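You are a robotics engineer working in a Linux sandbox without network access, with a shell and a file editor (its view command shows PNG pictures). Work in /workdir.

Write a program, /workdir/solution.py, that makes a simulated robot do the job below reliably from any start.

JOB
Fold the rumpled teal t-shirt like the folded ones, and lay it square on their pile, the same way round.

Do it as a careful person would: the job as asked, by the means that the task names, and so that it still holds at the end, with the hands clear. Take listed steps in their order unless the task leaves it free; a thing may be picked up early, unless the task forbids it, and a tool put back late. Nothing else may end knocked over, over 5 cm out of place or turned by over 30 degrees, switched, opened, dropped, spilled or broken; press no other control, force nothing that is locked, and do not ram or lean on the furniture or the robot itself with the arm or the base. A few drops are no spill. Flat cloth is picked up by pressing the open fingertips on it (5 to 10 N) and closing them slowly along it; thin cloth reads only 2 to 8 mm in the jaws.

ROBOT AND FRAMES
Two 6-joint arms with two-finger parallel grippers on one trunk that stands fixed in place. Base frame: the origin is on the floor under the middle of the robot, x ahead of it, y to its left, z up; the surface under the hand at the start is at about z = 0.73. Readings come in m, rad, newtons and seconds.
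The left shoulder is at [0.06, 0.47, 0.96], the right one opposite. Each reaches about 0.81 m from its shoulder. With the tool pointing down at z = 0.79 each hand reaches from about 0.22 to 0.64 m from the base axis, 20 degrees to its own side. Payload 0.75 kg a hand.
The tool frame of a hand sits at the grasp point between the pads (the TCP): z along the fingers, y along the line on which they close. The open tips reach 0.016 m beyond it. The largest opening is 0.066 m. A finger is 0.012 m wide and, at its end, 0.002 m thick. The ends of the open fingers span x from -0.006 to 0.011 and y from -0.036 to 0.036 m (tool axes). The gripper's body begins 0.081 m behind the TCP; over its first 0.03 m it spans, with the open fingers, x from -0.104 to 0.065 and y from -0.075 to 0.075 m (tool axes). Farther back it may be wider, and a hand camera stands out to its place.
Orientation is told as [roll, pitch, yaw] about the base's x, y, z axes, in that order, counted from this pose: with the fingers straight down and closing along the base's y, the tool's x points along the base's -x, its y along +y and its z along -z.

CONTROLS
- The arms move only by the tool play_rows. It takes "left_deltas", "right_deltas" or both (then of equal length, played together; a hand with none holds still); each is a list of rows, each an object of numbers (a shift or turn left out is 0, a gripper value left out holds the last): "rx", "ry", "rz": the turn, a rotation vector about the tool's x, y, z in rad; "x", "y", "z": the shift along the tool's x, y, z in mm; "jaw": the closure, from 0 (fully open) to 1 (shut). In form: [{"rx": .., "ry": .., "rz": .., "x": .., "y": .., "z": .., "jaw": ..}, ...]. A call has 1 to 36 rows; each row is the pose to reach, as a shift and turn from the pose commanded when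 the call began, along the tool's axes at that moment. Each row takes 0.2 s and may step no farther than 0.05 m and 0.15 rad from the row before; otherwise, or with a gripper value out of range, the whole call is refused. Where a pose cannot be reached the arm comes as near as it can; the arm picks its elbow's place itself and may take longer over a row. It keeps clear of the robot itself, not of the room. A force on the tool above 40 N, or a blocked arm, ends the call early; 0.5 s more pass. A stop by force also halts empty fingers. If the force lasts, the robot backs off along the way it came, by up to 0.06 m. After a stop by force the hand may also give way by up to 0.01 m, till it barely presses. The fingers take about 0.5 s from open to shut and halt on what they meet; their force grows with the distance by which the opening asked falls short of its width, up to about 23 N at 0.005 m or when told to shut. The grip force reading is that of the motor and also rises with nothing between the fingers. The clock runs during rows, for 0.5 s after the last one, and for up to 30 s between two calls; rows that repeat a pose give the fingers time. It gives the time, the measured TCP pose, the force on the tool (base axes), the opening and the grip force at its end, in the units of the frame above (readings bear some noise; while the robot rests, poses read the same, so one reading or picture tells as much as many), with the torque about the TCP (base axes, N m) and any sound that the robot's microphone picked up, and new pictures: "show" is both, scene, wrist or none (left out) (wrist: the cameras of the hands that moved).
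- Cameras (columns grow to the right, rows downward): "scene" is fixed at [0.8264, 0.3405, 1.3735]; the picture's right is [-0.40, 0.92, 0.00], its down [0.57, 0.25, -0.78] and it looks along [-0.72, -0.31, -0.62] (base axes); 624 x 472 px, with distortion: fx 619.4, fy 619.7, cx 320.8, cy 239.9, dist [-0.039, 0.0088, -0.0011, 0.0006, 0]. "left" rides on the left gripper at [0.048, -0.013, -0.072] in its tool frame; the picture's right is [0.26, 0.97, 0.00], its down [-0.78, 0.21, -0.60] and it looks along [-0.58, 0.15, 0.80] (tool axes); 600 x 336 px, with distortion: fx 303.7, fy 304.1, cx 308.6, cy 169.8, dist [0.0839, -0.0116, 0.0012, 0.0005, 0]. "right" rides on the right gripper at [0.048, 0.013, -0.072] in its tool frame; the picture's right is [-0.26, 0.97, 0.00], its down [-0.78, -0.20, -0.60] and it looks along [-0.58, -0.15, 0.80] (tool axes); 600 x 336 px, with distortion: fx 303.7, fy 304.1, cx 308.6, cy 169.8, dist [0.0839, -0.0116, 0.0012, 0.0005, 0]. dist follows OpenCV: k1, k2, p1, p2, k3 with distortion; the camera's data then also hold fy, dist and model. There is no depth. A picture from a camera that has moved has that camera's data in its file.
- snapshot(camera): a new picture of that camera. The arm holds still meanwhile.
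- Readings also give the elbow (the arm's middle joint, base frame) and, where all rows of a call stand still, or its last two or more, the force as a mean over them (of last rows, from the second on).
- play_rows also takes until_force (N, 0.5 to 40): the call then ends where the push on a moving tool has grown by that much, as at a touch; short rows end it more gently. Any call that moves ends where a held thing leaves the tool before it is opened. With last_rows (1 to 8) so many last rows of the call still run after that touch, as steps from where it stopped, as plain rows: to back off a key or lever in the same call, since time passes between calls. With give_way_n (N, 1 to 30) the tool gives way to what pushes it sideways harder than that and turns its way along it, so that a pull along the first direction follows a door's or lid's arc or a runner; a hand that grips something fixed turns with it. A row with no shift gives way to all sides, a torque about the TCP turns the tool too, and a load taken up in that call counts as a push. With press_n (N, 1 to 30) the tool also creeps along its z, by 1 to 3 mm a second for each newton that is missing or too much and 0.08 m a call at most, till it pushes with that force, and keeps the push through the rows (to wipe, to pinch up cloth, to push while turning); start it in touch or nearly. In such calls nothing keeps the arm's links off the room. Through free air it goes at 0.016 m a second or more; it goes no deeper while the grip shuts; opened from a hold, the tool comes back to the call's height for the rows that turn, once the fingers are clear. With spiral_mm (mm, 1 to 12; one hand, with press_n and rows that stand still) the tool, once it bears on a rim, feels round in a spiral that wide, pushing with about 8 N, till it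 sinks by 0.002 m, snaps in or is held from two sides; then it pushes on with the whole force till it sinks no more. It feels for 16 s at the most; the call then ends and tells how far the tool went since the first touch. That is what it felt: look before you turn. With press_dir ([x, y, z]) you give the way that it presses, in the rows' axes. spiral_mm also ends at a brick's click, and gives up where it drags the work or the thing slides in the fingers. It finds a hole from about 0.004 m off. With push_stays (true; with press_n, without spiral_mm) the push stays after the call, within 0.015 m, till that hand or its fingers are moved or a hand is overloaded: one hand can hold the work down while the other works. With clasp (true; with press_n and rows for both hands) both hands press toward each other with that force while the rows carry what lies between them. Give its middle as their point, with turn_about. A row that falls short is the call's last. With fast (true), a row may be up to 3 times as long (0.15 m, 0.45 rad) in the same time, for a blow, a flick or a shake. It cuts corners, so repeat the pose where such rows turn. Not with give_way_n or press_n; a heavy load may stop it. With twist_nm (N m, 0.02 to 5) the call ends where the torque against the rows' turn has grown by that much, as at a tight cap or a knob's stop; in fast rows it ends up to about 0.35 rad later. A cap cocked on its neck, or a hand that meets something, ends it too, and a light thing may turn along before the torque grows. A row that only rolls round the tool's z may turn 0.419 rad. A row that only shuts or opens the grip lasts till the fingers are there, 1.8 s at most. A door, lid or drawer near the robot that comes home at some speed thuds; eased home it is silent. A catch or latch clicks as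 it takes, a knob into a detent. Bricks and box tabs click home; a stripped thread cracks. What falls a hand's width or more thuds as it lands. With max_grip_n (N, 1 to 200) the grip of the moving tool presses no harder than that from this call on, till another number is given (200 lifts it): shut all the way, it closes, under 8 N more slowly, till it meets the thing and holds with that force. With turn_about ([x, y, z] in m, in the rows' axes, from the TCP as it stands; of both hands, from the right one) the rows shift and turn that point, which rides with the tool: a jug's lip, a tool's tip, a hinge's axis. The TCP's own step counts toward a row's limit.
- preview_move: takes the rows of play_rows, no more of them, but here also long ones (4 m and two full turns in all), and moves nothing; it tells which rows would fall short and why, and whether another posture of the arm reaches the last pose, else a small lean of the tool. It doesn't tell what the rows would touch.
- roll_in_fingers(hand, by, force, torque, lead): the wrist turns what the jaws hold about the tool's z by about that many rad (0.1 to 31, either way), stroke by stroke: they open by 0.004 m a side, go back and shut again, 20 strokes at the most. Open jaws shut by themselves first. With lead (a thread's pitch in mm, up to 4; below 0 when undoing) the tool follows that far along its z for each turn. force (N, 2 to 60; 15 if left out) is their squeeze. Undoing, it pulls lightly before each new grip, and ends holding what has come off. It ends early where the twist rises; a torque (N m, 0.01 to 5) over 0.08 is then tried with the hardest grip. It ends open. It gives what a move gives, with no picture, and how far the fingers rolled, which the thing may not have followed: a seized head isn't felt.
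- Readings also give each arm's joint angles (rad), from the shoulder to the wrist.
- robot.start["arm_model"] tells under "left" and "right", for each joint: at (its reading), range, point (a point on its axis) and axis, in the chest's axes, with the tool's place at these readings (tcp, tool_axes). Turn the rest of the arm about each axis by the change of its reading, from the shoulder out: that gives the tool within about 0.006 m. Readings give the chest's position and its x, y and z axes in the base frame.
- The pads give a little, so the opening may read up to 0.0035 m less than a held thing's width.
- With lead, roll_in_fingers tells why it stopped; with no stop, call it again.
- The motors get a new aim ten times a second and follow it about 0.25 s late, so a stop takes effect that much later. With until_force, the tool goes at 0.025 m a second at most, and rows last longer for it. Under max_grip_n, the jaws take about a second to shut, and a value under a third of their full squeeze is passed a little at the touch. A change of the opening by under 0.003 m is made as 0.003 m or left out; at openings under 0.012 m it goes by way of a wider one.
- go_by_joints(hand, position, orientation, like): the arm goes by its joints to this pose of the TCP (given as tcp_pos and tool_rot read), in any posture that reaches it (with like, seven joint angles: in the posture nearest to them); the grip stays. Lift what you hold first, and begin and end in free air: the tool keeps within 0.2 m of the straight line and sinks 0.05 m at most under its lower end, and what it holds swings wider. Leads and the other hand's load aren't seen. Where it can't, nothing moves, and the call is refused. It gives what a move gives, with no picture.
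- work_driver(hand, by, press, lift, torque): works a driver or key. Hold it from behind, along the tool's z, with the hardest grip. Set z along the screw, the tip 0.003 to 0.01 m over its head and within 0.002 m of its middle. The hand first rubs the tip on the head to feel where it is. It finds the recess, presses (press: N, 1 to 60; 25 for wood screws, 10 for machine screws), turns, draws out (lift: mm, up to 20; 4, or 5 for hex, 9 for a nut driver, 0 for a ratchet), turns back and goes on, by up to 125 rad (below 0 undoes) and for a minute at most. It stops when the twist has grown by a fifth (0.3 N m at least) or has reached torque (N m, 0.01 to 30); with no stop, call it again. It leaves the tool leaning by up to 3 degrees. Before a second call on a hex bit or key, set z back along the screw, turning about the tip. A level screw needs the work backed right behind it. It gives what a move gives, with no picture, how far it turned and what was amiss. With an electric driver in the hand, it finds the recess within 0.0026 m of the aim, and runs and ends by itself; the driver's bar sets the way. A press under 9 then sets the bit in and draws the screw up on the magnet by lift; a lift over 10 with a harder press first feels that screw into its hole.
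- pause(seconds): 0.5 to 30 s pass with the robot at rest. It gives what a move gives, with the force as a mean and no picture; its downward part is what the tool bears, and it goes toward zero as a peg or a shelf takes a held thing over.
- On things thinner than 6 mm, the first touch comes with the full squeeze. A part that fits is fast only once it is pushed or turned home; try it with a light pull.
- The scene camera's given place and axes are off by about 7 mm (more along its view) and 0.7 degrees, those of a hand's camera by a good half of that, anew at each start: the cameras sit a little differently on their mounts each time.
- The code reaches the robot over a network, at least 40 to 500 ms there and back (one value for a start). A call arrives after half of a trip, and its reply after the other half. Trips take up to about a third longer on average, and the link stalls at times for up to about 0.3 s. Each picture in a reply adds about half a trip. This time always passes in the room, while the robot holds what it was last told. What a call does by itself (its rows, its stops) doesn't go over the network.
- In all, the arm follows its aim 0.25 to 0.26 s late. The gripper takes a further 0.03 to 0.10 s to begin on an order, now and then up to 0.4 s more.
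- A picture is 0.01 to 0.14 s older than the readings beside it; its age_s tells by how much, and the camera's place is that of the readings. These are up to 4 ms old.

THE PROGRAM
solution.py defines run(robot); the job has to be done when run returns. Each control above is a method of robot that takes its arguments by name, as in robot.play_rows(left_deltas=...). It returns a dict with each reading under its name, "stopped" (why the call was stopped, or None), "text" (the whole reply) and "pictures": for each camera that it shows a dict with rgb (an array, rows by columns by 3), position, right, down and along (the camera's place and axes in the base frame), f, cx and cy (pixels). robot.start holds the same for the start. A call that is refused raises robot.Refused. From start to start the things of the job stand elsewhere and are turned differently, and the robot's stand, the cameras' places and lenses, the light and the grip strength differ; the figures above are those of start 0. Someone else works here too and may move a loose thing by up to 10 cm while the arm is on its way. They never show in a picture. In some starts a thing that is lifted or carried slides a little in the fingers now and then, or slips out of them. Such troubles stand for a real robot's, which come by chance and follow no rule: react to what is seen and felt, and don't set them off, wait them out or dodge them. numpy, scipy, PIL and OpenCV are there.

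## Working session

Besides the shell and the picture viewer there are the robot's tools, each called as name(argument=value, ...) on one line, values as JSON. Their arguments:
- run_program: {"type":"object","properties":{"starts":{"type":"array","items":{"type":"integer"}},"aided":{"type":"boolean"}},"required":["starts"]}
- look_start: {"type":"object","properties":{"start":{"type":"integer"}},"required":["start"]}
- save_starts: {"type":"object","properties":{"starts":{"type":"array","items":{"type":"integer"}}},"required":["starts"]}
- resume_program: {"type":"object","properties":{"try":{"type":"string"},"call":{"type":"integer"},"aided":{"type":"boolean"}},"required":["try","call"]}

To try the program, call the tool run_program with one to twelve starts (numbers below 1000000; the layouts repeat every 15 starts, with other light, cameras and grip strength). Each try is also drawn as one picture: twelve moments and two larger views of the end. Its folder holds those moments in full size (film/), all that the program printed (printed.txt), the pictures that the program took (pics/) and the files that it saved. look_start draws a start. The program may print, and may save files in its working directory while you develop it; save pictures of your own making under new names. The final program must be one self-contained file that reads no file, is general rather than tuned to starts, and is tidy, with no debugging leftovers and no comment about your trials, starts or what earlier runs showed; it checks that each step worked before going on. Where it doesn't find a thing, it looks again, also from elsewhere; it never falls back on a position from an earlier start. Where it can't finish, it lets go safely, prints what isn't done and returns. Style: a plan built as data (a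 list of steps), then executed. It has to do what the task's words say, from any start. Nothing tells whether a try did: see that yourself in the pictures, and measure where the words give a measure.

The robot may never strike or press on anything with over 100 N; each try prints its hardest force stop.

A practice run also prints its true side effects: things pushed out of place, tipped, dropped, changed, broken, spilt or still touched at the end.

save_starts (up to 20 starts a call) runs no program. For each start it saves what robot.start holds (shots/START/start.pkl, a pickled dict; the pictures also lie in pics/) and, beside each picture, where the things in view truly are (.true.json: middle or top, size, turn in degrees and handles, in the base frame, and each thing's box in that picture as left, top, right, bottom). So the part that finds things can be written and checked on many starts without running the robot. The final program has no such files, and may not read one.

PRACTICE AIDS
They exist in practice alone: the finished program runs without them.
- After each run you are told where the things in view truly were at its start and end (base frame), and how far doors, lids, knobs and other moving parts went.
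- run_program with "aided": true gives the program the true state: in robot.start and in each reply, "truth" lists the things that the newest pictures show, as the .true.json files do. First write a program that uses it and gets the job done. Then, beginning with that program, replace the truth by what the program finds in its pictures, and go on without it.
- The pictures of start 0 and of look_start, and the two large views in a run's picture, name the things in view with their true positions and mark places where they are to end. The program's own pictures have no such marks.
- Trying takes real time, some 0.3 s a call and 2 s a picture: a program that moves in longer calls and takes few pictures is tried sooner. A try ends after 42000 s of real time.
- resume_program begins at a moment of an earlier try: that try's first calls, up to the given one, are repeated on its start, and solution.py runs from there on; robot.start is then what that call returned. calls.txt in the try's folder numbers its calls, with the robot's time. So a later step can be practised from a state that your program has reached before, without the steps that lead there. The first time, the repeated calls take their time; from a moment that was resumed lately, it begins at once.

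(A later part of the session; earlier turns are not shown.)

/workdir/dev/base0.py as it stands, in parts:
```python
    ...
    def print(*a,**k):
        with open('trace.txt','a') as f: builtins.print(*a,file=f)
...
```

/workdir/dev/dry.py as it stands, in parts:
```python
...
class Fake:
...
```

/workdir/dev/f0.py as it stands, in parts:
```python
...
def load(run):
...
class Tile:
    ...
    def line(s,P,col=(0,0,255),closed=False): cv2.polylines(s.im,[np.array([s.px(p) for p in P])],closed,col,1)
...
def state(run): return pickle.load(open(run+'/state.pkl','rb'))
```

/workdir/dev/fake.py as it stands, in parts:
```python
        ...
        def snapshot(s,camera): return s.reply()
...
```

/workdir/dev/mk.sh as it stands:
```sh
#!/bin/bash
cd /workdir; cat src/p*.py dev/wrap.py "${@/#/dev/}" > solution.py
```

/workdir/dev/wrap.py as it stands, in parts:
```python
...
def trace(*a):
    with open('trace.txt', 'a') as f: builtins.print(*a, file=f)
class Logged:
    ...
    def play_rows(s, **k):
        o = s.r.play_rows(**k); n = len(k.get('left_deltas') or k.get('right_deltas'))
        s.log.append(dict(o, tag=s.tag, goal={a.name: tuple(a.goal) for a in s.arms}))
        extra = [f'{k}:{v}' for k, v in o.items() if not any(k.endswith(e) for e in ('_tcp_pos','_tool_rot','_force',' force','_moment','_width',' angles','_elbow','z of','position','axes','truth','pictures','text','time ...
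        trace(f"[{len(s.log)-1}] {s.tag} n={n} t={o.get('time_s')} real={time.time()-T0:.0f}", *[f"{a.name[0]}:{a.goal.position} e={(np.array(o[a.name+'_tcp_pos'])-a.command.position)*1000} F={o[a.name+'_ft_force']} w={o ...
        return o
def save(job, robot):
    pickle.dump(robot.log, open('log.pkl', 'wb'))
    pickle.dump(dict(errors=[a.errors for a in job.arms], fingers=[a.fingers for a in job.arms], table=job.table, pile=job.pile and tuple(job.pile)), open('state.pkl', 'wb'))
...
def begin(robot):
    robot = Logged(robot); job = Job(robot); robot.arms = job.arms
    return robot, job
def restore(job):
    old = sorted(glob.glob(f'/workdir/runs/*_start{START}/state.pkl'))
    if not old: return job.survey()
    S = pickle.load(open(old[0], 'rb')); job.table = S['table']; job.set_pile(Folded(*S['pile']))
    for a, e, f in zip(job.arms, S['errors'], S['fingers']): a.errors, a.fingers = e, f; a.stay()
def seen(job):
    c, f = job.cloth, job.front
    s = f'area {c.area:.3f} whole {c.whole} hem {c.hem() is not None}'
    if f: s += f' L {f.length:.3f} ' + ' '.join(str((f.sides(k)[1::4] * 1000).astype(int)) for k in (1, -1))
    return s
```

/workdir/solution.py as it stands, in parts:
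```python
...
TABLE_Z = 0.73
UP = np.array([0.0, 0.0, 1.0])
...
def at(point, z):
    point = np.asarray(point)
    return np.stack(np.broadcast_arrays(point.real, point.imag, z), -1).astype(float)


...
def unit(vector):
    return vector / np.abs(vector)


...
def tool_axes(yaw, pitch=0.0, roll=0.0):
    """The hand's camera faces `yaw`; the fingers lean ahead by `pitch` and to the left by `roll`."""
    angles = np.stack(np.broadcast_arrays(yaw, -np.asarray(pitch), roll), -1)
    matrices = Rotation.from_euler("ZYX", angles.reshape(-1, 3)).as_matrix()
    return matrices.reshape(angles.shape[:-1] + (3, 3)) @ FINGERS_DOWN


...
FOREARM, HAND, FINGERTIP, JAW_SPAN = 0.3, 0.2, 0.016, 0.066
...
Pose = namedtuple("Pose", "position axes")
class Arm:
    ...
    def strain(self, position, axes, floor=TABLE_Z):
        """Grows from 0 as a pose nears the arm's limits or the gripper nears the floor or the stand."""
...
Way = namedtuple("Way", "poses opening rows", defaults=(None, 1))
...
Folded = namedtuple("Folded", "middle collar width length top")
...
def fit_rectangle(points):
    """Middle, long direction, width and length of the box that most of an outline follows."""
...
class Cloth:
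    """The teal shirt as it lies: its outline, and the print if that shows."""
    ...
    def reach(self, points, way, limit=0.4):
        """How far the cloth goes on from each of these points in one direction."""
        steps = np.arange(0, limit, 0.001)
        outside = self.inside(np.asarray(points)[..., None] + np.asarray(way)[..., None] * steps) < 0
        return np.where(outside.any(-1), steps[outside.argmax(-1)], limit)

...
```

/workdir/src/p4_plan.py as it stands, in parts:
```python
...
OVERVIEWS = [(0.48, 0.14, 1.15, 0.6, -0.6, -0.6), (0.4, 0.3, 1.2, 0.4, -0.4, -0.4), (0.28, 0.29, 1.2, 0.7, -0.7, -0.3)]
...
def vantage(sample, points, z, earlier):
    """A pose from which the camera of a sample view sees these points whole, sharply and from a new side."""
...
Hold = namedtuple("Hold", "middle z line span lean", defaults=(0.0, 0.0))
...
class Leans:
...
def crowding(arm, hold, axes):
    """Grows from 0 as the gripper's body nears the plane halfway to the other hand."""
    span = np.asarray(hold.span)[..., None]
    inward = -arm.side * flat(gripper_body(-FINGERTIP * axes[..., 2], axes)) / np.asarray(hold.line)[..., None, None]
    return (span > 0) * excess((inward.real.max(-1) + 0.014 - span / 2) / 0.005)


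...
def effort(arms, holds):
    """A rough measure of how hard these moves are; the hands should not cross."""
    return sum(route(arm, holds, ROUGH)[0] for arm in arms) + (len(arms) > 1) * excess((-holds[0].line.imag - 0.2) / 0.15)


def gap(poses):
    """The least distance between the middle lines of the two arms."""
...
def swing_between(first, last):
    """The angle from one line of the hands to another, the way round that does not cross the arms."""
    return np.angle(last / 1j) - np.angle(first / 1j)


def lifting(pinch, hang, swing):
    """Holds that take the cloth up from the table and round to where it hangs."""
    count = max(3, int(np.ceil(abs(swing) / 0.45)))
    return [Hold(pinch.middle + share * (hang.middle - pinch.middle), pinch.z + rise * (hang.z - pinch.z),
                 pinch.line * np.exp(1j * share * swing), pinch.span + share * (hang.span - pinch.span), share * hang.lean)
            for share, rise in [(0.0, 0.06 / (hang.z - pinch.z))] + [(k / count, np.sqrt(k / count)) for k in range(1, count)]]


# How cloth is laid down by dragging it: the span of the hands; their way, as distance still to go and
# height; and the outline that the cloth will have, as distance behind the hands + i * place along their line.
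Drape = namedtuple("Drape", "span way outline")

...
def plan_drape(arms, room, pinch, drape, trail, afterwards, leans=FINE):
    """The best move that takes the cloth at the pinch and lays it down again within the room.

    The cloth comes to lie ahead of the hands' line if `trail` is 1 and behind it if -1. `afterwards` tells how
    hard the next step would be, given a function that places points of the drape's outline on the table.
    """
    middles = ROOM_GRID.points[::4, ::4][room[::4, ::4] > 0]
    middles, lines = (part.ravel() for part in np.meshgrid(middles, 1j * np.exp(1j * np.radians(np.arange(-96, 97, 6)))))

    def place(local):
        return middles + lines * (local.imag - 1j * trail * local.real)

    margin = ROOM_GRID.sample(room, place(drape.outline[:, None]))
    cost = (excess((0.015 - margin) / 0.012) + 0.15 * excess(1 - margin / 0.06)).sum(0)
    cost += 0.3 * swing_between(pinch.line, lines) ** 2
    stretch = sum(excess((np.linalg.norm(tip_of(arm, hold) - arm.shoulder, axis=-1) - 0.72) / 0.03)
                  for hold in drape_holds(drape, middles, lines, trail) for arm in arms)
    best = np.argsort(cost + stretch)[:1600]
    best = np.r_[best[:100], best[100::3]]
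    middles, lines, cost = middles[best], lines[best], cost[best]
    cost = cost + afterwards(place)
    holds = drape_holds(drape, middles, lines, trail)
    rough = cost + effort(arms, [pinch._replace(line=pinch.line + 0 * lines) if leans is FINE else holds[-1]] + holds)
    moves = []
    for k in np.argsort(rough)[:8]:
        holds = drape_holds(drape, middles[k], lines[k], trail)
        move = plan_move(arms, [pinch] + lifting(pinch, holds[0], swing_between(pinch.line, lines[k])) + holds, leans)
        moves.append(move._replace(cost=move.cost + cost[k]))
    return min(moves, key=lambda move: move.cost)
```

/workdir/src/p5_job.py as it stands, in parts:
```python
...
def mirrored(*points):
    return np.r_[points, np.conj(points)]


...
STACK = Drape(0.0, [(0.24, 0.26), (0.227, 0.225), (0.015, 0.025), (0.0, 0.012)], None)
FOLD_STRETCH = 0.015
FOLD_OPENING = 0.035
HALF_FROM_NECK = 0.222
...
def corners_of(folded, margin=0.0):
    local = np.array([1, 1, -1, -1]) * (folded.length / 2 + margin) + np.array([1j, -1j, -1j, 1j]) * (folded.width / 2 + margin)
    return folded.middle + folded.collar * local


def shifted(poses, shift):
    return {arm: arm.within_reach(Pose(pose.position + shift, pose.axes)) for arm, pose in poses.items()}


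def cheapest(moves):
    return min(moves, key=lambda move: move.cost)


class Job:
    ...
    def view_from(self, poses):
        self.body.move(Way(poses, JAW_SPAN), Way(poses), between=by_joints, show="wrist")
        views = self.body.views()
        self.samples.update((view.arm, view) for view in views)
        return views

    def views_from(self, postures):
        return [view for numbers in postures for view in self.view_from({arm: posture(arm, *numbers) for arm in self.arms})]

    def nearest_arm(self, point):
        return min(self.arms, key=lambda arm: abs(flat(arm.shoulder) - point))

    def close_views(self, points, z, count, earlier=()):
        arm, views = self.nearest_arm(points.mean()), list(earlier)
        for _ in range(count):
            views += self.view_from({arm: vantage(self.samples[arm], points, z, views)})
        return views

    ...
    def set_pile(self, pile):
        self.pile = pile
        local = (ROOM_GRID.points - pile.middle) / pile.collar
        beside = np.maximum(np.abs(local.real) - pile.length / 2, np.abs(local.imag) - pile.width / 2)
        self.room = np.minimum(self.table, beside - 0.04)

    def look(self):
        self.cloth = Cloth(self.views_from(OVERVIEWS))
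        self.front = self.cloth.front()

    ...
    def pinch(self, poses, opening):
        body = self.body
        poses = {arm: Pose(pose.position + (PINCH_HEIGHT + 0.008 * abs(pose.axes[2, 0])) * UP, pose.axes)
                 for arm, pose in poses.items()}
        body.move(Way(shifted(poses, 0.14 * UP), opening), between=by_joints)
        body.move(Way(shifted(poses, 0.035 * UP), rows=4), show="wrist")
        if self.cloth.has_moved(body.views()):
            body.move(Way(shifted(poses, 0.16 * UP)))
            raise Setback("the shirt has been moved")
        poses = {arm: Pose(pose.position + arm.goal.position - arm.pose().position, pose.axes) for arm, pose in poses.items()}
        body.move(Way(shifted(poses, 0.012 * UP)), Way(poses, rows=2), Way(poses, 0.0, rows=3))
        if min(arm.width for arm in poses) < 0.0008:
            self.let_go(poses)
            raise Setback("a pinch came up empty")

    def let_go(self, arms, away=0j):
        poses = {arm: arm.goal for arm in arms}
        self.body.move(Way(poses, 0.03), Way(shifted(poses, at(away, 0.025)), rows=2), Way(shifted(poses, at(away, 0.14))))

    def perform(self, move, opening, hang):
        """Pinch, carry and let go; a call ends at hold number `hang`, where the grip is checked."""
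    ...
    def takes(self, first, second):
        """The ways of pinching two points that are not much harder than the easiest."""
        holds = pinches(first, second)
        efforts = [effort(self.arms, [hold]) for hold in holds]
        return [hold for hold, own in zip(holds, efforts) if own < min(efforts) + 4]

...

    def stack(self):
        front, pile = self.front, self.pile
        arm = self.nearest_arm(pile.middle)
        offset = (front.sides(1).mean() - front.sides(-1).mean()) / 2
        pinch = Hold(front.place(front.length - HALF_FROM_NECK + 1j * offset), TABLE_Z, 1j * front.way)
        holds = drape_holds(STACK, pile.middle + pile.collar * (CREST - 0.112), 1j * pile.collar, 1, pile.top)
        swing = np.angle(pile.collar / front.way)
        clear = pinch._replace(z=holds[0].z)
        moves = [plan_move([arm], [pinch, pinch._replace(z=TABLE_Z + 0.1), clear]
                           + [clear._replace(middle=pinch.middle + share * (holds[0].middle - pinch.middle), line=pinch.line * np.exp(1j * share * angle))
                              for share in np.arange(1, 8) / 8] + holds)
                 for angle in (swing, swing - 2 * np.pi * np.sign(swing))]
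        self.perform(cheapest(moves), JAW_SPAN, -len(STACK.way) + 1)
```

```bash
cd /workdir; python - <<'E'
import re
p='src/p4_plan.py'; s=open(p).read()
s=s.replace('''def lifting(pinch, hang, swing):
    """Holds that take the cloth up from the table and round to where it hangs."""
    count = max(3, int(np.ceil(abs(swing) / 0.45)))
    return [Hold(pinch.middle + share * (hang.middle - pinch.middle), pinch.z + rise * (hang.z - pinch.z),
                 pinch.line * np.exp(1j * share * swing), pinch.span + share * (hang.span - pinch.span), share * hang.lean)
            for share, rise in [(0.0, 0.06 / (hang.z - pinch.z))] + [(k / count, np.sqrt(k / count)) for k in range(1, count)]]
''','''def lifting(pinch, hang, swing, clear):
    """Holds that take the cloth straight up by `clear` and then round to where it hangs."""
    count = max(3, int(np.ceil(abs(swing) / 0.45)))
    return [Hold(pinch.middle + share * (hang.middle - pinch.middle), pinch.z + max(np.sqrt(share) * (hang.z - pinch.z), clear),
                 pinch.line * np.exp(1j * share * swing), pinch.span + share * (hang.span - pinch.span), share * hang.lean)
            for share in np.arange(count) / count]
''')
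s=s.replace('''# height; and the outline that the cloth will have, as distance behind the hands + i * place along their line.
Drape = namedtuple("Drape", "span way outline")''','''# height; the outline that the cloth will have, as distance behind the hands + i * place along their line;
# and how far it is first lifted straight up.
Drape = namedtuple("Drape", "span way outline clear", defaults=(0.06,))''')
s=s.replace("swing_between(pinch.line, lines[k])) + holds","swing_between(pinch.line, lines[k]), drape.clear) + holds")
open(p,'w').write(s)
p='src/p5_job.py'; s=open(p).read()
s=s.replace("Way(poses, rows=2), Way(poses, 0.0, rows=3))","Way(poses, rows=2), Way(poses, 0.0))")
s=s.replace("FOLD_STRETCH = 0.015","HALVE = Drape(None, [(0.24, 0.255), (0.03, 0.05), (0.0, 0.025)], mirrored(-0.03 + 0.1j, 0.21 + 0.1j), 0.22)\nFOLD_STRETCH = 0.015")
s=s.replace('''    def stack(self):''','''    def halve(self):
        front, pile, stacker = self.front, self.pile, self.nearest_arm(self.pile.middle)

        def afterwards(place):
            collar = place(1) - place(0)
            return effort([stacker], [Hold(place(0), TABLE_Z, 1j * collar)]) + 0.3 * np.angle(collar / pile.collar) ** 2

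        middle = front.place(front.length - HALF_FROM_NECK)
        ends = [middle + way * (front.cloth.reach(middle, way) - 0.015) for way in (1j * front.way, -1j * front.way)]
        move = cheapest(plan_drape(self.arms, self.room, pinch, HALVE._replace(span=pinch.span + 0.005),
                                   np.sign((front.way / (-1j * pinch.line)).real), afterwards) for pinch in self.takes(*ends))
        self.perform(move, FOLD_OPENING, -len(HALVE.way) + 1)

    def stack(self):''')
open(p,'w').write(s)
E
cat > dev/x3.py <<'E'
def snap(robot, *cams):
    for c in cams:
        o = robot.r.snapshot(camera=c); robot.log.append(dict(robot.log[-1], pictures=o['pictures'], tag=robot.tag + ' snap'))
def package(job):
    c = Cloth(job.last_views, TABLE_Z + 0.015)
    m, way, w, l = fit_rectangle(c.outline)
    return c, m, way, w, l
def transfer(job, robot, crest, collar, inset, opening, tilt, way, floor, target, goal_collar):
    arm, body = job.body.right, job.body
    def pose(tip, z, col, lean):
        out = []
        for f in (1, -1):
            axes = tool_axes(np.angle(f * 1j * col), 0, -f * lean)
            out.append(Pose(at(tip, z) - FINGERTIP * axes[:, 2], axes))
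        return out
    holds = [(crest + collar * inset, TABLE_Z + 0.002 + opening / 2 * np.sin(tilt), collar, tilt)]
    holds += [(crest + collar * (inset + 0.1), TABLE_Z + 0.2, collar, tilt / 2)]
    holds += [(target + goal_collar * b, floor + h, goal_collar, 0.3) for b, h in way]
    P = [pose(*h) for h in holds]
    f = int(np.argmin([sum(arm.strain(*p[k]) for p in P) for k in (0, 1)])); P = [p[f] for p in P]
    print('strain', np.round([arm.strain(*p) for p in P], 1))
    p = {arm: P[0]}
    body.move(Way(shifted(p, 0.14 * UP), opening), between=by_joints)
    body.move(Way(shifted(p, 0.05 * UP), rows=4), show="wrist")
    p = shifted(p, arm.goal.position - arm.pose().position)
    body.move(Way(shifted(p, 0.012 * UP)), Way(p, rows=2), Way(p, 0.0), show='wrist'); print('w', arm.width)
    body.move(Way({arm: P[1]}), show='both'); snap(robot, 'left')
    body.move(Way({arm: P[2]}), show='both'); snap(robot, 'left')
    body.move(*[Way({arm: q}) for q in P[3:]], show='wrist'); snap(robot, 'left')
    job.let_go([arm], -0.015 * goal_collar)
def run(robot):
    robot, job = begin(robot)
    try:
        restore(job)
        robot.tag = 'look'; job.look(); print(seen(job))
        P = job.perform; M = []
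        job.perform = lambda move, *a: (M.append(move), P(move, *a))
        robot.tag = 'halve'; job.halve(); print('cost', M[0].cost)
        h, p = M[0].holds[-1], M[0].holds[-2]; collar = unit(p.middle - h.middle)
        robot.tag = 'look'; job.last_views = job.views_from(OVERVIEWS)
        c, m, way, w, l = package(job); job.cloth = c
        way = max((way * 1j ** k for k in range(4)), key=lambda v: (v / collar).real)
        crest = m - way * c.reach(m, -way); print('pkg', np.round([m, way, w, l, crest, h.middle], 3), teal_truth(robot))
        robot.tag = 'watch'; job.view_from({job.body.left: vantage(job.samples[job.body.left], job.pile.middle + 0.15j + 0.2 * np.exp(0.5j * np.pi * np.arange(4)), 0.88, [])})
        robot.tag = 'transfer'; pile = job.pile
        transfer(job, robot, crest, way, 0.012, 0.05, 0.0, [(0.24, 0.26), (0.227, 0.225), (0.015, 0.035), (0.0, 0.02)], pile.top, pile.middle - pile.collar * 0.1, pile.collar)
        robot.tag = 'final'; job.close_views(corners_of(job.pile, 0.02), job.pile.top + 0.02, 3); print(teal_truth(robot))
    except Exception: print(traceback.format_exc()[-600:])
    finally: save(job, robot)
E
cat >> dev/wrap.py <<'E'
def teal_truth(robot):
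    for o in robot.log[::-1]:
        for t in o.get('truth', []):
            if 'teal' in t['name']: return {k: t[k] for k in ('centre', 'corners', 'top_z', 'neck') if k in t}
E
dev/mk.sh x3.py
cat > dev/g2.py <<'E'
# dry run of solution.py's run() from the end of a logged call, with canned looks
import sys,os,pickle,numpy as np
sys.path.insert(0,'/workdir/dev'); from dry import Fake
run,call=sys.argv[1],int(sys.argv[2])
os.makedirs('/tmp/x_start'+run.split('start')[1],exist_ok=True); os.chdir('/tmp/x_start'+run.split('start')[1])
g={}; exec(open('/workdir/solution.py').read(),g)
log=pickle.load(open(f'/workdir/runs/{run}/log.pkl','rb'))
f=Fake(g,log[call]); P=f.play_rows; n=[0]
def play(**k):
    o=P(**k)
    if k.get('show') and n[0]<3: o=dict(log[call-2+n[0]]); n[0]+=1
    return o
f.play_rows=play; f.snapshot=lambda camera:dict(pictures={})
g['Cloth'].has_moved=lambda s,v:False
g['run'](f); print('bad',f.bad); os.system('cut -c1-150 trace.txt; rm trace.txt')
E
python dev/g2.py 012_start113 39
```

```text
[1] look n=7 t=158.0 real=0 l:[0.48 0.14 1.15] e=[  8.834  -1.133 -16.857] F=[17.6, -6.6, 6.3] w=0.0644 r:[ 0.48 -0.14  1.15] e=[  3.515  -1.015 -13.4
       [-0.466,  0.501, -0.729],
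       [ 0.565, -0.466, -0.681]])), 'right': (array([ 0.48, -0.14,  1.15]), array([[-0.681,  0.729, -0.066],
       [ 0.466,  0.501,  0.729],
       [ 0.565,  0.466, -0.681]]))} right left
[2] look n=6 t=160.5 real=0 l:[0.4 0.3 1.2] e=[ 6.633 -4.383 -6.942] F=[14.9, -4.5, 8.9] w=0.0644 r:[ 0.4 -0.3  1.2] e=[ 6.277 -2.079 -5.952] F=[15.8,
       [-0.359,  0.789, -0.498],
       [ 0.389, -0.359, -0.848]])), 'right': (array([ 0.4, -0.3,  1.2]), array([[-0.848,  0.498, -0.179],
       [ 0.359,  0.789,  0.498],
       [ 0.389,  0.359, -0.848]]))} right left
[3] look n=5 t=162.7 real=0 l:[0.28 0.29 1.2 ] e=[ 3.617  0.612 -0.141] F=[10.5, -0.8, 7.1] w=0.0644 r:[ 0.28 -0.29  1.2 ] e=[ 4.724 -3.844 -0.807] F=
       [-0.493,  0.608, -0.623],
       [ 0.644, -0.226, -0.731]])), 'right': (array([ 0.28, -0.29,  1.2 ]), array([[-0.585,  0.761, -0.28 ],
       [ 0.493,  0.608,  0.623],
       [ 0.644,  0.226, -0.731]]))} right left
[4] halve n=14 t=9.2 real=2 l:[0.499 0.055 0.886] e=[ 0. -0. -0.] F=[10.5, -0.8, 7.1] w=0.035 r:[0.315 0.033 0.889] e=[ 0. -0.  0.] F=[11.5, 0.4, 7.4]
       [-0.493,  0.608, -0.623],
       [ 0.644, -0.226, -0.731]])), 'right': (array([ 0.28, -0.29,  1.2 ]), array([[-0.585,  0.761, -0.28 ],
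       [ 0.493,  0.608,  0.623],
       [ 0.644,  0.226, -0.731]]))}
[5] halve n=4 t=10.7 real=2 l:[0.505 0.049 0.783] e=[ 0. -0. -0.] F=[10.5, -0.8, 7.1] w=0.035 r:[0.315 0.033 0.784] e=[-0.  0.  0.] F=[11.5, 0.4, 7.4]
       [-0.493,  0.608, -0.623],
       [ 0.644, -0.226, -0.731]])), 'right': (array([ 0.28, -0.29,  1.2 ]), array([[-0.585,  0.761, -0.28 ],
       [ 0.493,  0.608,  0.623],
       [ 0.644,  0.226, -0.731]]))} left right
[6] halve n=4 t=12.2 real=2 l:[0.505 0.049 0.748] e=[ 0. -0. -0.] F=[10.5, -0.8, 7.1] w=0.003 r:[0.315 0.033 0.749] e=[-0.  0.  0.] F=[11.5, 0.4, 7.4]
       [-0.493,  0.608, -0.623],
       [ 0.644, -0.226, -0.731]])), 'right': (array([ 0.28, -0.29,  1.2 ]), array([[-0.585,  0.761, -0.28 ],
       [ 0.493,  0.608,  0.623],
       [ 0.644,  0.226, -0.731]]))}
[7] halve n=16 t=16.1 real=2 l:[0.587 0.055 0.997] e=[ 0. -0. -0.] F=[10.5, -0.8, 7.1] w=0.003 r:[ 0.51  -0.128  0.999] e=[0. 0. 0.] F=[11.5, 0.4, 7.4
       [-0.493,  0.608, -0.623],
       [ 0.644, -0.226, -0.731]])), 'right': (array([ 0.28, -0.29,  1.2 ]), array([[-0.585,  0.761, -0.28 ],
       [ 0.493,  0.608,  0.623],
       [ 0.644,  0.226, -0.731]]))}
[8] halve n=11 t=19.0 real=2 l:[0.373 0.15  0.77 ] e=[ 0. -0. -0.] F=[10.5, -0.8, 7.1] w=0.003 r:[ 0.297 -0.032  0.77 ] e=[-0.  0.  0.] F=[11.5, 0.4, 
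       [-0.493,  0.608, -0.623],
       [ 0.644, -0.226, -0.731]])), 'right': (array([ 0.28, -0.29,  1.2 ]), array([[-0.585,  0.761, -0.28 ],
       [ 0.493,  0.608,  0.623],
       [ 0.644,  0.226, -0.731]]))}
[9] halve n=6 t=20.9 real=2 l:[0.359 0.156 0.91 ] e=[ 0. -0. -0.] F=[10.5, -0.8, 7.1] w=0.030000000000000002 r:[ 0.283 -0.026  0.91 ] e=[-0.  0.  0.] 
       [-0.493,  0.608, -0.623],
       [ 0.644, -0.226, -0.731]])), 'right': (array([ 0.28, -0.29,  1.2 ]), array([[-0.585,  0.761, -0.28 ],
       [ 0.493,  0.608,  0.623],
       [ 0.644,  0.226, -0.731]]))}
[10] look n=20 t=25.6 real=2 l:[0.48 0.14 1.15] e=[ 0. -0.  0.] F=[10.5, -0.8, 7.1] w=0.066 r:[ 0.48 -0.14  1.15] e=[0. 0. 0.] F=[11.5, 0.4, 7.4] w=0.
       [-0.493,  0.608, -0.623],
       [ 0.644, -0.226, -0.731]])), 'right': (array([ 0.28, -0.29,  1.2 ]), array([[-0.585,  0.761, -0.28 ],
       [ 0.493,  0.608,  0.623],
       [ 0.644,  0.226, -0.731]]))} left right
[11] look n=6 t=27.5 real=2 l:[0.4 0.3 1.2] e=[ 0. -0.  0.] F=[10.5, -0.8, 7.1] w=0.066 r:[ 0.4 -0.3  1.2] e=[0. 0. 0.] F=[11.5, 0.4, 7.4] w=0.066 tag
       [-0.493,  0.608, -0.623],
       [ 0.644, -0.226, -0.731]])), 'right': (array([ 0.28, -0.29,  1.2 ]), array([[-0.585,  0.761, -0.28 ],
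       [ 0.493,  0.608,  0.623],
       [ 0.644,  0.226, -0.731]]))} left right
[12] look n=5 t=29.2 real=2 l:[0.28 0.29 1.2 ] e=[-0. -0.  0.] F=[10.5, -0.8, 7.1] w=0.066 r:[ 0.28 -0.29  1.2 ] e=[0. 0. 0.] F=[11.5, 0.4, 7.4] w=0.0
       [-0.493,  0.608, -0.623],
       [ 0.644, -0.226, -0.731]])), 'right': (array([ 0.28, -0.29,  1.2 ]), array([[-0.585,  0.761, -0.28 ],
       [ 0.493,  0.608,  0.623],
       [ 0.644,  0.226, -0.731]]))} left right
[13] watch n=9 t=31.7 real=3 l:[0.327 0.01  1.168] e=[-0.  0.  0.] F=[10.5, -0.8, 7.1] w=0.066 tag:look goal:{'left': (array([0.28, 0.29, 1.2 ]), arra
       [-0.493,  0.608, -0.623],
       [ 0.644, -0.226, -0.731]])), 'right': (array([ 0.28, -0.29,  1.2 ]), array([[-0.585,  0.761, -0.28 ],
       [ 0.493,  0.608,  0.623],
       [ 0.644,  0.226, -0.731]]))} left
[14] transfer n=14 t=35.2 real=3 r:[ 0.44  -0.012  0.82 ] e=[ 0.  0. -0.] F=[11.5, 0.4, 7.4] w=0.05 tag:look goal:{'left': (array([0.28, 0.29, 1.2 ]),
       [-0.493,  0.608, -0.623],
       [ 0.644, -0.226, -0.731]])), 'right': (array([ 0.28, -0.29,  1.2 ]), array([[-0.585,  0.761, -0.28 ],
       [ 0.493,  0.608,  0.623],
       [ 0.644,  0.226, -0.731]]))}
[15] transfer n=4 t=36.7 real=3 r:[ 0.441 -0.01   0.778] e=[ 0.  0. -0.] F=[11.5, 0.4, 7.4] w=0.05 tag:look goal:{'left': (array([0.28, 0.29, 1.2 ]), 
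       [-0.493,  0.608, -0.623],
       [ 0.644, -0.226, -0.731]])), 'right': (array([ 0.28, -0.29,  1.2 ]), array([[-0.585,  0.761, -0.28 ],
       [ 0.493,  0.608,  0.623],
       [ 0.644,  0.226, -0.731]]))} right
[16] transfer n=4 t=38.2 real=3 r:[ 0.442 -0.01   0.754] e=[-0.  0. -0.] F=[11.5, 0.4, 7.4] w=0.003 tag:look goal:{'left': (array([0.28, 0.29, 1.2 ]),
       [-0.493,  0.608, -0.623],
       [ 0.644, -0.226, -0.731]])), 'right': (array([ 0.28, -0.29,  1.2 ]), array([[-0.585,  0.761, -0.28 ],
       [ 0.493,  0.608,  0.623],
       [ 0.644,  0.226, -0.731]]))} right
[17] transfer n=15 t=41.9 real=3 r:[0.924 0.422 0.946] e=[ 0. -0. -0.] F=[11.5, 0.4, 7.4] w=0.003 tag:look goal:{'left': (array([0.28, 0.29, 1.2 ]), a
       [-0.493,  0.608, -0.623],
       [ 0.644, -0.226, -0.731]])), 'right': (array([ 0.28, -0.29,  1.2 ]), array([[-0.585,  0.761, -0.28 ],
       [ 0.493,  0.608,  0.623],
       [ 0.644,  0.226, -0.731]]))} right
[19] transfer n=19 t=46.4 real=3 r:[ 0.505 -0.304  1.058] e=[-0.  0.  0.] F=[11.5, 0.4, 7.4] w=0.003 tag:look goal:{'left': (array([0.28, 0.29, 1.2 ])
       [-0.493,  0.608, -0.623],
       [ 0.644, -0.226, -0.731]])), 'right': (array([ 0.28, -0.29,  1.2 ]), array([[-0.585,  0.761, -0.28 ],
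       [ 0.493,  0.608,  0.623],
       [ 0.644,  0.226, -0.731]]))} right
[21] transfer n=9 t=48.9 real=3 r:[ 0.266 -0.313  0.818] e=[-0.  0.  0.] F=[11.5, 0.4, 7.4] w=0.003 tag:look goal:{'left': (array([0.28, 0.29, 1.2 ]),
       [-0.493,  0.608, -0.623],
       [ 0.644, -0.226, -0.731]])), 'right': (array([ 0.28, -0.29,  1.2 ]), array([[-0.585,  0.761, -0.28 ],
       [ 0.493,  0.608,  0.623],
       [ 0.644,  0.226, -0.731]]))} right
[23] transfer n=6 t=50.8 real=3 r:[ 0.251 -0.313  0.958] e=[-0.  0.  0.] F=[11.5, 0.4, 7.4] w=0.030000000000000002 tag:look goal:{'left': (array([0.28
       [-0.493,  0.608, -0.623],
       [ 0.644, -0.226, -0.731]])), 'right': (array([ 0.28, -0.29,  1.2 ]), array([[-0.585,  0.761, -0.28 ],
       [ 0.493,  0.608,  0.623],
       [ 0.644,  0.226, -0.731]]))}
[24] final n=6 t=52.7 real=3 r:[ 0.389 -0.376  0.985] e=[-0.  0.  0.] F=[11.5, 0.4, 7.4] w=0.066 tag:look goal:{'left': (array([0.28, 0.29, 1.2 ]), ar
       [-0.493,  0.608, -0.623],
       [ 0.644, -0.226, -0.731]])), 'right': (array([ 0.28, -0.29,  1.2 ]), array([[-0.585,  0.761, -0.28 ],
       [ 0.493,  0.608,  0.623],
       [ 0.644,  0.226, -0.731]]))} right
[25] final n=16 t=56.6 real=3 r:[ 0.293 -0.261  1.014] e=[-0.  0.  0.] F=[11.5, 0.4, 7.4] w=0.066 tag:look goal:{'left': (array([0.28, 0.29, 1.2 ]), a
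       [-0.493,  0.608, -0.623],
       [ 0.644, -0.226, -0.731]])), 'right': (array([ 0.28, -0.29,  1.2 ]), array([[-0.585,  0.761, -0.28 ],
       [ 0.493,  0.608,  0.623],
       [ 0.644,  0.226, -0.731]]))} right
[26] final n=8 t=58.9 real=3 r:[ 0.474 -0.211  0.983] e=[-0.  0.  0.] F=[11.5, 0.4, 7.4] w=0.066 tag:look goal:{'left': (array([0.28, 0.29, 1.2 ]), ar
       [-0.493,  0.608, -0.623],
       [ 0.644, -0.226, -0.731]])), 'right': (array([ 0.28, -0.29,  1.2 ]), array([[-0.585,  0.761, -0.28 ],
       [ 0.493,  0.608,  0.623],
       [ 0.644,  0.226, -0.731]]))} right
area 0.089 whole True hem False L 0.433 [111 111 108 108 107 102 100 100  97] [103 106 109 111 111 112 114 115 115]
cost 18.229215368779062
pkg [0.893+0.468j 0.552-0.834j 0.111+0.j    0.121+0.j    0.862+0.515j 0.338+0.06j ] {'centre': [0.42, 0.023, 0.74], 'corners': [[0.294, 0.245, 0.74], [0.318, -0.151, 0.733], [0.522, -0.148, 0.739], [0.505, 0.255, 0.749]], 'top_z': 0.76, 'neck': [0.432, -0.169, 0.732]}
strain [2112.4 2030.9    0.     0.     0.     0.1]
   BAD row right 0 [ 0.44  -0.011  0.766] [ 0.89  1.22  0.49 -0.03  1.45  0.35] 0.6
   BAD row right 1 [ 0.44  -0.011  0.76 ] [ 0.89  1.23  0.49 -0.03  1.44  0.35] 0.599
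   BAD row right 2 [ 0.44  -0.011  0.754] [ 0.89  1.24  0.49 -0.03  1.43  0.35] 0.6
   BAD row right 3 [ 0.44  -0.011  0.754] [ 0.89  1.24  0.49 -0.03  1.43  0.35] 0.6
w 0.003
   BAD row right 0 [0.473 0.016 0.766] [ 0.88  1.37  0.2  -0.03  1.6   0.34] 0.642
   BAD row right 1 [0.506 0.044 0.778] [ 0.86  1.35  0.2  -0.03  1.62  0.33] 0.685
   BAD row right 2 [0.54  0.071 0.79 ] [ 0.85  1.33  0.2  -0.03  1.63  0.32] 0.728
   BAD row right 3 [0.574 0.099 0.802] [ 0.84  1.32  0.2  -0.03  1.64  0.31] 0.771
   BAD row right 4 [0.607 0.126 0.813] [ 0.84  1.31  0.2  -0.03  1.66  0.3 ] 0.815
   BAD row right 5 [0.641 0.154 0.825] [ 0.83  1.3   0.2  -0.03  1.67  0.29] 0.859
   BAD row right 6 [0.675 0.181 0.837] [ 0.82  1.29  0.2  -0.03  1.68  0.28] 0.903
   BAD row right 7 [0.709 0.208 0.849] [ 0.81  1.28  0.2  -0.03  1.68  0.28] 0.947
   BAD row right 8 [0.742 0.236 0.861] [ 0.81  1.27  0.2  -0.03  1.69  0.27] 0.991
   BAD row right 9 [0.776 0.263 0.873] [ 0.8   1.27  0.2  -0.03  1.7   0.27] 1.035
   BAD row right 10 [0.81  0.291 0.885] [ 0.8   1.26  0.2  -0.03  1.71  0.26] 1.079
   BAD row right 11 [0.843 0.318 0.897] [ 0.79  1.25  0.2  -0.03  1.71  0.26] 1.123
   BAD row right 12 [0.877 0.346 0.909] [ 0.79  1.25  0.2  -0.03  1.72  0.25] 1.168
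   BAD row right 13 [0.911 0.373 0.921] [ 0.79  1.24  0.2  -0.03  1.72  0.25] 1.212
   BAD row right 14 [0.944 0.401 0.933] [ 0.78  1.24  0.2  -0.03  1.73  0.25] 1.257
   BAD row right 0 [0.921 0.364 0.94 ] [ 0.78  1.23  0.2  -0.05  1.73  0.18] 1.214
   BAD row right 1 [0.897 0.326 0.948] [ 0.77  1.21  0.2  -0.06  1.74  0.12] 1.172
   BAD row right 2 [0.874 0.289 0.955] [ 0.76  1.2   0.2  -0.08  1.74  0.06] 1.129
   BAD row right 3 [0.85  0.252 0.962] [ 0.76  1.19  0.2  -0.09  1.75 -0.  ] 1.087
   BAD row right 4 [0.827 0.215 0.969] [ 0.75  1.17  0.2  -0.11  1.75 -0.07] 1.045
   BAD row right 5 [0.803 0.178 0.976] [ 0.74  1.16  0.2  -0.12  1.76 -0.13] 1.003
   BAD row right 6 [0.779 0.141 0.982] [ 0.73  1.14  0.2  -0.13  1.76 -0.2 ] 0.961
   BAD row right 7 [0.756 0.104 0.989] [ 0.72  1.13  0.2  -0.14  1.76 -0.27] 0.919
   BAD row right 8 [0.732 0.067 0.996] [ 0.71  1.11  0.2  -0.15  1.77 -0.34] 0.878
   BAD row right 9 [0.709 0.03  1.002] [ 0.7   1.09  0.2  -0.16  1.78 -0.41] 0.837
   BAD row right 10 [ 0.685 -0.007  1.009] [ 0.68  1.06  0.2  -0.17  1.78 -0.48] 0.797
   BAD row right 11 [ 0.661 -0.043  1.015] [ 0.66  1.04  0.2  -0.18  1.79 -0.55] 0.757
   BAD row right 12 [ 0.638 -0.08   1.021] [ 0.64  1.01  0.2  -0.18  1.8  -0.63] 0.718
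   BAD row right 13 [ 0.615 -0.117  1.028] [ 0.62  0.98  0.2  -0.18  1.81 -0.71] 0.679
   BAD row right 14 [ 0.591 -0.154  1.034] [ 0.59  0.94  0.2  -0.18  1.83 -0.8 ] 0.642
   BAD row right 15 [ 0.568 -0.191  1.04 ] [ 0.56  0.91  0.2  -0.18  1.84 -0.89] 0.606
   BAD row right 16 [ 0.547 -0.229  1.046] [ 0.52  0.54  0.86 -0.17  1.53 -0.94] 0.573
{'centre': [0.42, 0.023, 0.74], 'corners': [[0.294, 0.245, 0.74], [0.318, -0.151, 0.733], [0.522, -0.148, 0.739], [0.505, 0.255, 0.749]], 'top_z': 0.76, 'neck': [0.432, -0.169, 0.732]}
bad 36
```

```bash
cd /workdir; sed -i "s/'truth','pictures','text','time_s')/'truth','pictures','text','time_s','goal','tag')/" dev/wrap.py
cat > /tmp/h.py <<'E'
exec(open('/workdir/dev/f0.py').read())
sys.path.insert(0,'/workdir/dev'); from dry import Fake
r='/workdir/runs/012_start113'
log,arms,views=load(r); S=state(r); V=views(37,38,39)
f=Fake(globals(),log[0]); job=Job(f); job.table=S['table']; job.set_pile(Folded(*S['pile']))
job.cloth=Cloth(V); job.front=job.cloth.front()
def perform(m,*a):
    print(m.cost)
    for h,p in zip(m.holds,m.poses):
        print(np.round(h,3),'gap %.3f'%gap(p),*['%s st %.1f cr %.1f z%s'%(a.name,a.strain(*q),crowding(a,h,q.axes[None])[0],q.axes[:,2].round(2)) for a,q in p.items()])
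job.perform=perform; job.halve()
E
python /tmp/h.py
```

```text
18.229215368779062
[0.413+0.041j 0.73 +0.j    0.996+0.084j 0.188+0.j    0.   +0.j   ] gap 0.175 left st 2.0 cr 3.6 z[ 0.15  0.01 -0.99] right st 0.0 cr 0.0 z[ 0.29  0.02 -0.96]
[0.413+0.041j 0.95 +0.j    0.996+0.084j 0.188+0.j    0.   +0.j   ] gap 0.193 left st 0.0 cr 0.0 z[ 0.04 -0.43 -0.9 ] right st 0.0 cr 0.0 z[ 0.29  0.02 -0.96]
[0.461+0.015j 0.95 +0.j    0.905+0.426j 0.19 +0.j    0.167+0.j   ] gap 0.193 left st 0.0 cr 0.0 z[ 0.24 -0.36 -0.9 ] right st 0.0 cr 0.0 z[ 0.33 -0.01 -0.94]
[0.509-0.011j 0.95 +0.j    0.7  +0.715j 0.191+0.j    0.333+0.j   ] gap 0.197 left st 0.0 cr 0.0 z[ 0.4  -0.39 -0.83] right st 0.0 cr 0.0 z[ 0.51 -0.04 -0.86]
[0.557-0.038j 0.985+0.j    0.407+0.914j 0.193+0.j    0.5  +0.j   ] gap 0.198 left st 0.0 cr 0.0 z[ 0.62 -0.28 -0.73] right st 0.0 cr 0.0 z[ 0.49  0.14 -0.86]
[0.365+0.048j 0.78 +0.j    0.407+0.914j 0.193+0.j    0.5  +0.j   ] gap 0.198 left st 0.0 cr 0.0 z[ 0.27 -0.12 -0.96] right st 0.0 cr 0.0 z[ 0.49  0.14 -0.86]
[0.338+0.06j  0.755+0.j    0.407+0.914j 0.193+0.j    0.5  +0.j   ] gap 0.198 left st 0.0 cr 0.0 z[ 0.27 -0.12 -0.96] right st 0.0 cr 0.0 z[ 0.12  0.27 -0.96]
```

```bash
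cd /workdir; dev/mk.sh x3.py
```

```text
(no output)
```

resume_program(try="012_start113", call=39, aided=true)

```text
start 113: the program ran to its end; ended at 239 s after 26 calls; force stops 0; side effects: none; picture: runs/013_start113/film.png
truly, at the start (base frame, m): small teal t-shirt middle [0.351, 0.192, 0.762], its own corners (two of the hem, then the upper outer ends) [[0.275, 0.168, 0.731], [0.343, 0.194, 0.731], [0.422, 0.108, 0.731], [0.279, 0.253, 0.731]], the middle of its top edge [0.437, 0.19, 0.735], 21% lying open; folded orange t-shirt middle [0.37, -0.31, 0.769], turned -89.0 degrees; folded yellow t-shirt middle [0.38, -0.305, 0.748], turned -91.0 degrees; linen board middle [0.375, -0.305, 0.734], turned -90.0 degrees
truly, at the end (base frame, m): small teal t-shirt middle [0.481, 0.017, 0.745], its own corners (two of the hem, then the upper outer ends) [[0.582, 0.112, 0.732], [0.528, -0.09, 0.733], [0.487, -0.038, 0.747], [0.521, 0.1, 0.749]], the middle of its top edge [0.598, -0.025, 0.733], 36% lying open; folded orange t-shirt middle [0.37, -0.31, 0.769], turned -89.0 degrees; folded yellow t-shirt middle [0.38, -0.305, 0.748], turned -91.0 degrees; linen board middle [0.375, -0.305, 0.734], turned -90.0 degrees
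area 0.089 whole True hem False L 0.432 [112 109 109 108 106 101  99 100  96] [104 107 110 112 111 113 114 116 115]
cost 17.252273349360554
pkg [0.487+0.007j 0.951-0.309j 0.225+0.j    0.238+0.j    0.376+0.043j 0.386+0.044j] {'centre': [0.481, 0.017, 0.745], 'corners': [[0.344, -0.065, 0.751], [0.513, -0.137, 0.736], [0.606, 0.097, 0.746], [0.42, 0.147, 0.736]], 'top_z': 0.777, 'neck': [0.598, -0.025, 0.733]}
strain [16.7 32.1  0.   0.   0.   0.1]
w 0.0493
{'centre': [0.481, 0.017, 0.745], 'corners': [[0.343, -0.065, 0.751], [0.513, -0.137, 0.736], [0.606, 0.097, 0.746], [0.42, 0.147, 0.736]], 'top_z': 0.776, 'neck': [0.598, -0.025, 0.733]}
```

```bash
cd /workdir; ls runs | tail -3
```

```text
012_start113
012_start114
013_start113
```

```bash
cd /workdir; cut -c1-330 runs/013_start113/trace.txt; cat runs/013_start113/calls.txt | tail -30
```

```text
[1] look n=7 t=165.3 real=1493 l:[0.48 0.14 1.15] e=[-1.566  1.067  3.343] F=[-16.2, 7.1, -9.4] w=0.0644 r:[ 0.48 -0.14  1.15] e=[-6.985 -3.515  7.918] F=[-16.3, -8.8, -8.6] w=0.0659 right left
[2] look n=6 t=167.7 real=1498 l:[0.4 0.3 1.2] e=[ 1.333 -3.483 -5.242] F=[14.8, -3.0, 8.0] w=0.0644 r:[ 0.4 -0.3  1.2] e=[ 1.577 -0.579 -3.352] F=[15.5, 4.5, 10.1] w=0.0659 right left
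[3] look n=5 t=169.9 real=1505 l:[0.28 0.29 1.2 ] e=[ 1.917  2.912 -2.141] F=[11.7, -1.2, 7.4] w=0.0644 r:[ 0.28 -0.29  1.2 ] e=[ 0.524 -1.444 -1.107] F=[10.7, 0.4, 8.5] w=0.0659 right left
[4] halve n=14 t=175.5 real=1516 l:[0.499 0.055 0.887] e=[ 0.316 -0.597  6.802] F=[-15.3, 16.1, -1.3] w=0.0353 r:[0.314 0.034 0.889] e=[-3.545  0.232  3.624] F=[-6.7, -17.2, -0.5] w=0.0346
[5] halve n=4 t=177.3 real=1521 l:[0.504 0.05  0.783] e=[ 1.784 -2.338  7.725] F=[0.9, -2.1, 3.6] w=0.0353 r:[0.314 0.034 0.784] e=[0.331 4.481 6.503] F=[1.3, 2.0, 4.2] w=0.0346 right left
[6] halve n=4 t=184.5 real=1615 l:[0.502 0.052 0.74 ] e=[ 3.61  -4.129  8.337] F=[-10.9, 11.8, 4.9] w=0.0032 r:[0.314 0.029 0.743] e=[2.704 4.515 8.787] F=[0.4, 4.1, 7.8] w=0.0032
[7] halve n=17 t=188.8 real=1701 l:[0.632 0.065 0.995] e=[-2.688 -0.4    3.866] F=[-15.6, 15.4, -2.8] w=0.0025 r:[ 0.577 -0.125  0.999] e=[-4.985  0.688  4.344] F=[-16.5, -11.8, -5.8] w=0.0032
[8] halve n=9 t=191.5 real=1752 l:[0.411 0.137 0.77 ] e=[ 4.228 -1.283  4.5  ] F=[4.4, -2.9, -1.5] w=0.0025 r:[ 0.349 -0.051  0.769] e=[6.557 2.447 9.159] F=[1.0, 3.3, 3.5] w=0.0032
[9] halve n=6 t=194.8 real=1802 l:[0.397 0.142 0.91 ] e=[ -4.433   2.536 -13.559] F=[-0.1, 0.2, -7.4] w=0.0295 r:[ 0.334 -0.046  0.909] e=[ -1.12   -0.951 -14.206] F=[-0.2, -1.2, -7.4] w=0.0302
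[10] look n=24 t=200.5 real=1814 l:[0.48 0.14 1.15] e=[-3.866 -1.833  4.643] F=[-18.6, 6.4, -9.8] w=0.0659 r:[ 0.48 -0.14  1.15] e=[-5.485  0.985  3.418] F=[-17.4, -7.9, -10.9] w=0.0641 right left
[11] look n=6 t=202.9 real=1819 l:[0.4 0.3 1.2] e=[ 4.033 -3.083 -3.042] F=[13.5, -3.8, 7.1] w=0.0659 r:[ 0.4 -0.3  1.2] e=[-0.823  2.621 -6.852] F=[15.3, 4.7, 10.0] w=0.0641 right left
[12] look n=5 t=205.2 real=1824 l:[0.28 0.29 1.2 ] e=[ 3.417 -1.088 -3.141] F=[10.5, -1.9, 7.2] w=0.0659 r:[ 0.28 -0.29  1.2 ] e=[-3.476 -3.644  0.493] F=[10.6, 1.1, 7.7] w=0.0641 right left
[13] watch n=9 t=208.5 real=1831 l:[0.327 0.009 1.169] e=[-2.831  2.211  0.794] F=[-9.6, 12.2, -6.2] w=0.0659 left
[14] transfer n=18 t=213.6 real=1841 r:[0.376 0.022 0.884] e=[0.213 1.336 5.625] F=[-9.0, -15.7, -0.4] w=0.0493
[15] transfer n=4 t=215.3 real=1846 r:[0.383 0.032 0.797] e=[-0.253  0.566  7.009] F=[-12.5, -19.7, 1.0] w=0.0493 right
[16] transfer n=4 t=216.7 real=1855 r:[0.384 0.032 0.742] e=[ 0.733  3.749 24.145] F=[2.8, 4.9, 3.9] w=0.0493 right hand out of reach, approached as far as the arm can:row 2 (row 2: joint 2 at its end (1 is at the shoulder); short by 0.007 m and 0.0 rad) right
[17] transfer n=5 t=218.4 real=1878 r:[0.483 0.009 0.946] e=[ -90.078   21.144 -166.233] F=[-7.7, -11.0, -0.2] w=0.0 right hand out of reach, approached as far as the arm can:row 1 (row 1: joint 2 at its end (1 is at the shoulder); short by 0.01 m and 0.0 rad) scene right
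[19] transfer n=10 t=222.2 real=1898 r:[ 0.505 -0.304  1.058] e=[  1.833  -3.071 -16.095] F=[-0.6, -0.7, -7.2] w=0.0 scene right
[21] transfer n=9 t=225.8 real=1907 r:[ 0.266 -0.313  0.818] e=[6.685 1.306 6.25 ] F=[1.2, 1.8, 6.5] w=0.0 right
[23] transfer n=6 t=229.1 real=1917 r:[ 0.251 -0.313  0.958] e=[ 2.742 -7.26  -4.884] F=[1.7, -0.2, -6.0] w=0.0299
[24] final n=6 t=231.3 real=1923 r:[ 0.39  -0.376  0.985] e=[ 0.775 -3.935  2.869] F=[-10.4, -4.3, -3.9] w=0.0659 right
[25] final n=16 t=235.6 real=1935 r:[ 0.293 -0.263  1.015] e=[ 1.821 -3.804  2.011] F=[3.0, 10.1, 0.9] w=0.0659 right
[26] final n=8 t=238.3 real=1944 r:[ 0.474 -0.212  0.984] e=[-0.873 -4.959  2.989] F=[-13.2, -11.3, -4.4] w=0.0659 right
36 152.9 s play_rows
37 158.0 s play_rows
38 160.5 s play_rows
39 162.7 s play_rows
40 165.3 s play_rows
41 167.7 s play_rows
42 169.9 s play_rows
43 175.5 s play_rows
44 177.3 s play_rows
45 184.5 s play_rows
46 188.8 s play_rows
47 191.5 s play_rows
48 194.8 s play_rows
49 200.5 s play_rows
50 202.9 s play_rows
51 205.2 s play_rows
52 208.5 s play_rows
53 213.6 s play_rows
54 215.3 s play_rows
55 216.7 s play_rows
56 218.4 s play_rows
57 219.2 s snapshot
58 222.2 s play_rows
59 222.9 s snapshot
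60 225.8 s play_rows
61 226.3 s snapshot
62 229.1 s play_rows
63 231.3 s play_rows
64 235.6 s play_rows
65 238.3 s play_rows
```

View /workdir/runs/013_start113/film.png

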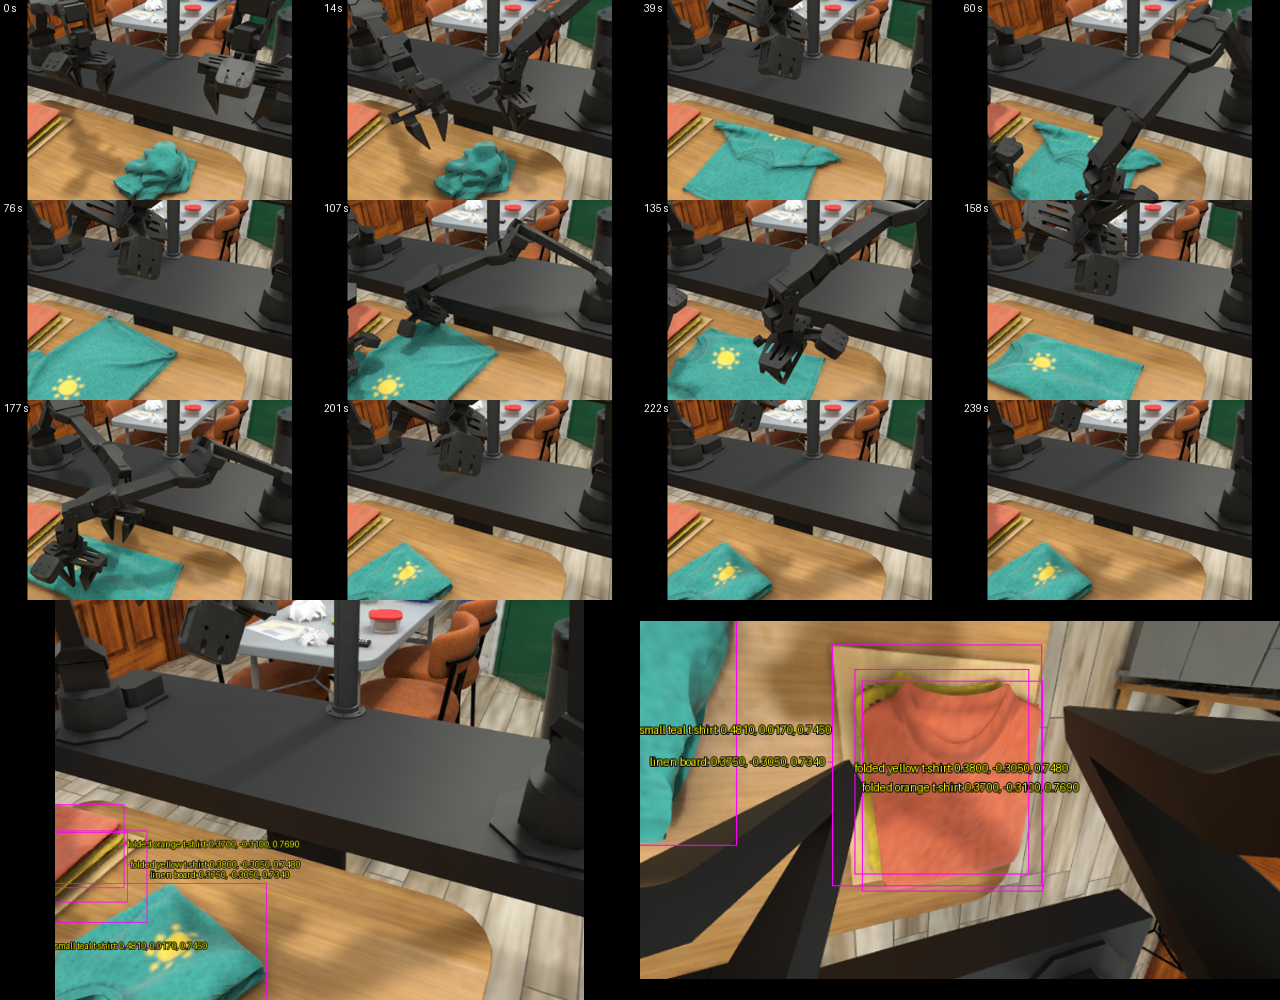

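```bash
cd /workdir; cat > /tmp/v.py <<'E'
exec(open('/workdir/dev/f0.py').read())
log,arms,views=load('/workdir/runs/013_start113')
V=views(10,11,12,13)
t=Tile(V,0.48+0.01j,0.2,0.75,600)
a=cv2.resize(log[14+1]['pictures']['right']['rgb'][:,:,::-1],(600,300)); b=cv2.resize(log[17]['pictures']['scene']['rgb'][200:,:400,::-1],(600,300))
cv2.imwrite('/workdir/viz/a.png',np.hstack([t.im,np.vstack([a,b])]))
E
python /tmp/v.py
```

```text
(no output)
```

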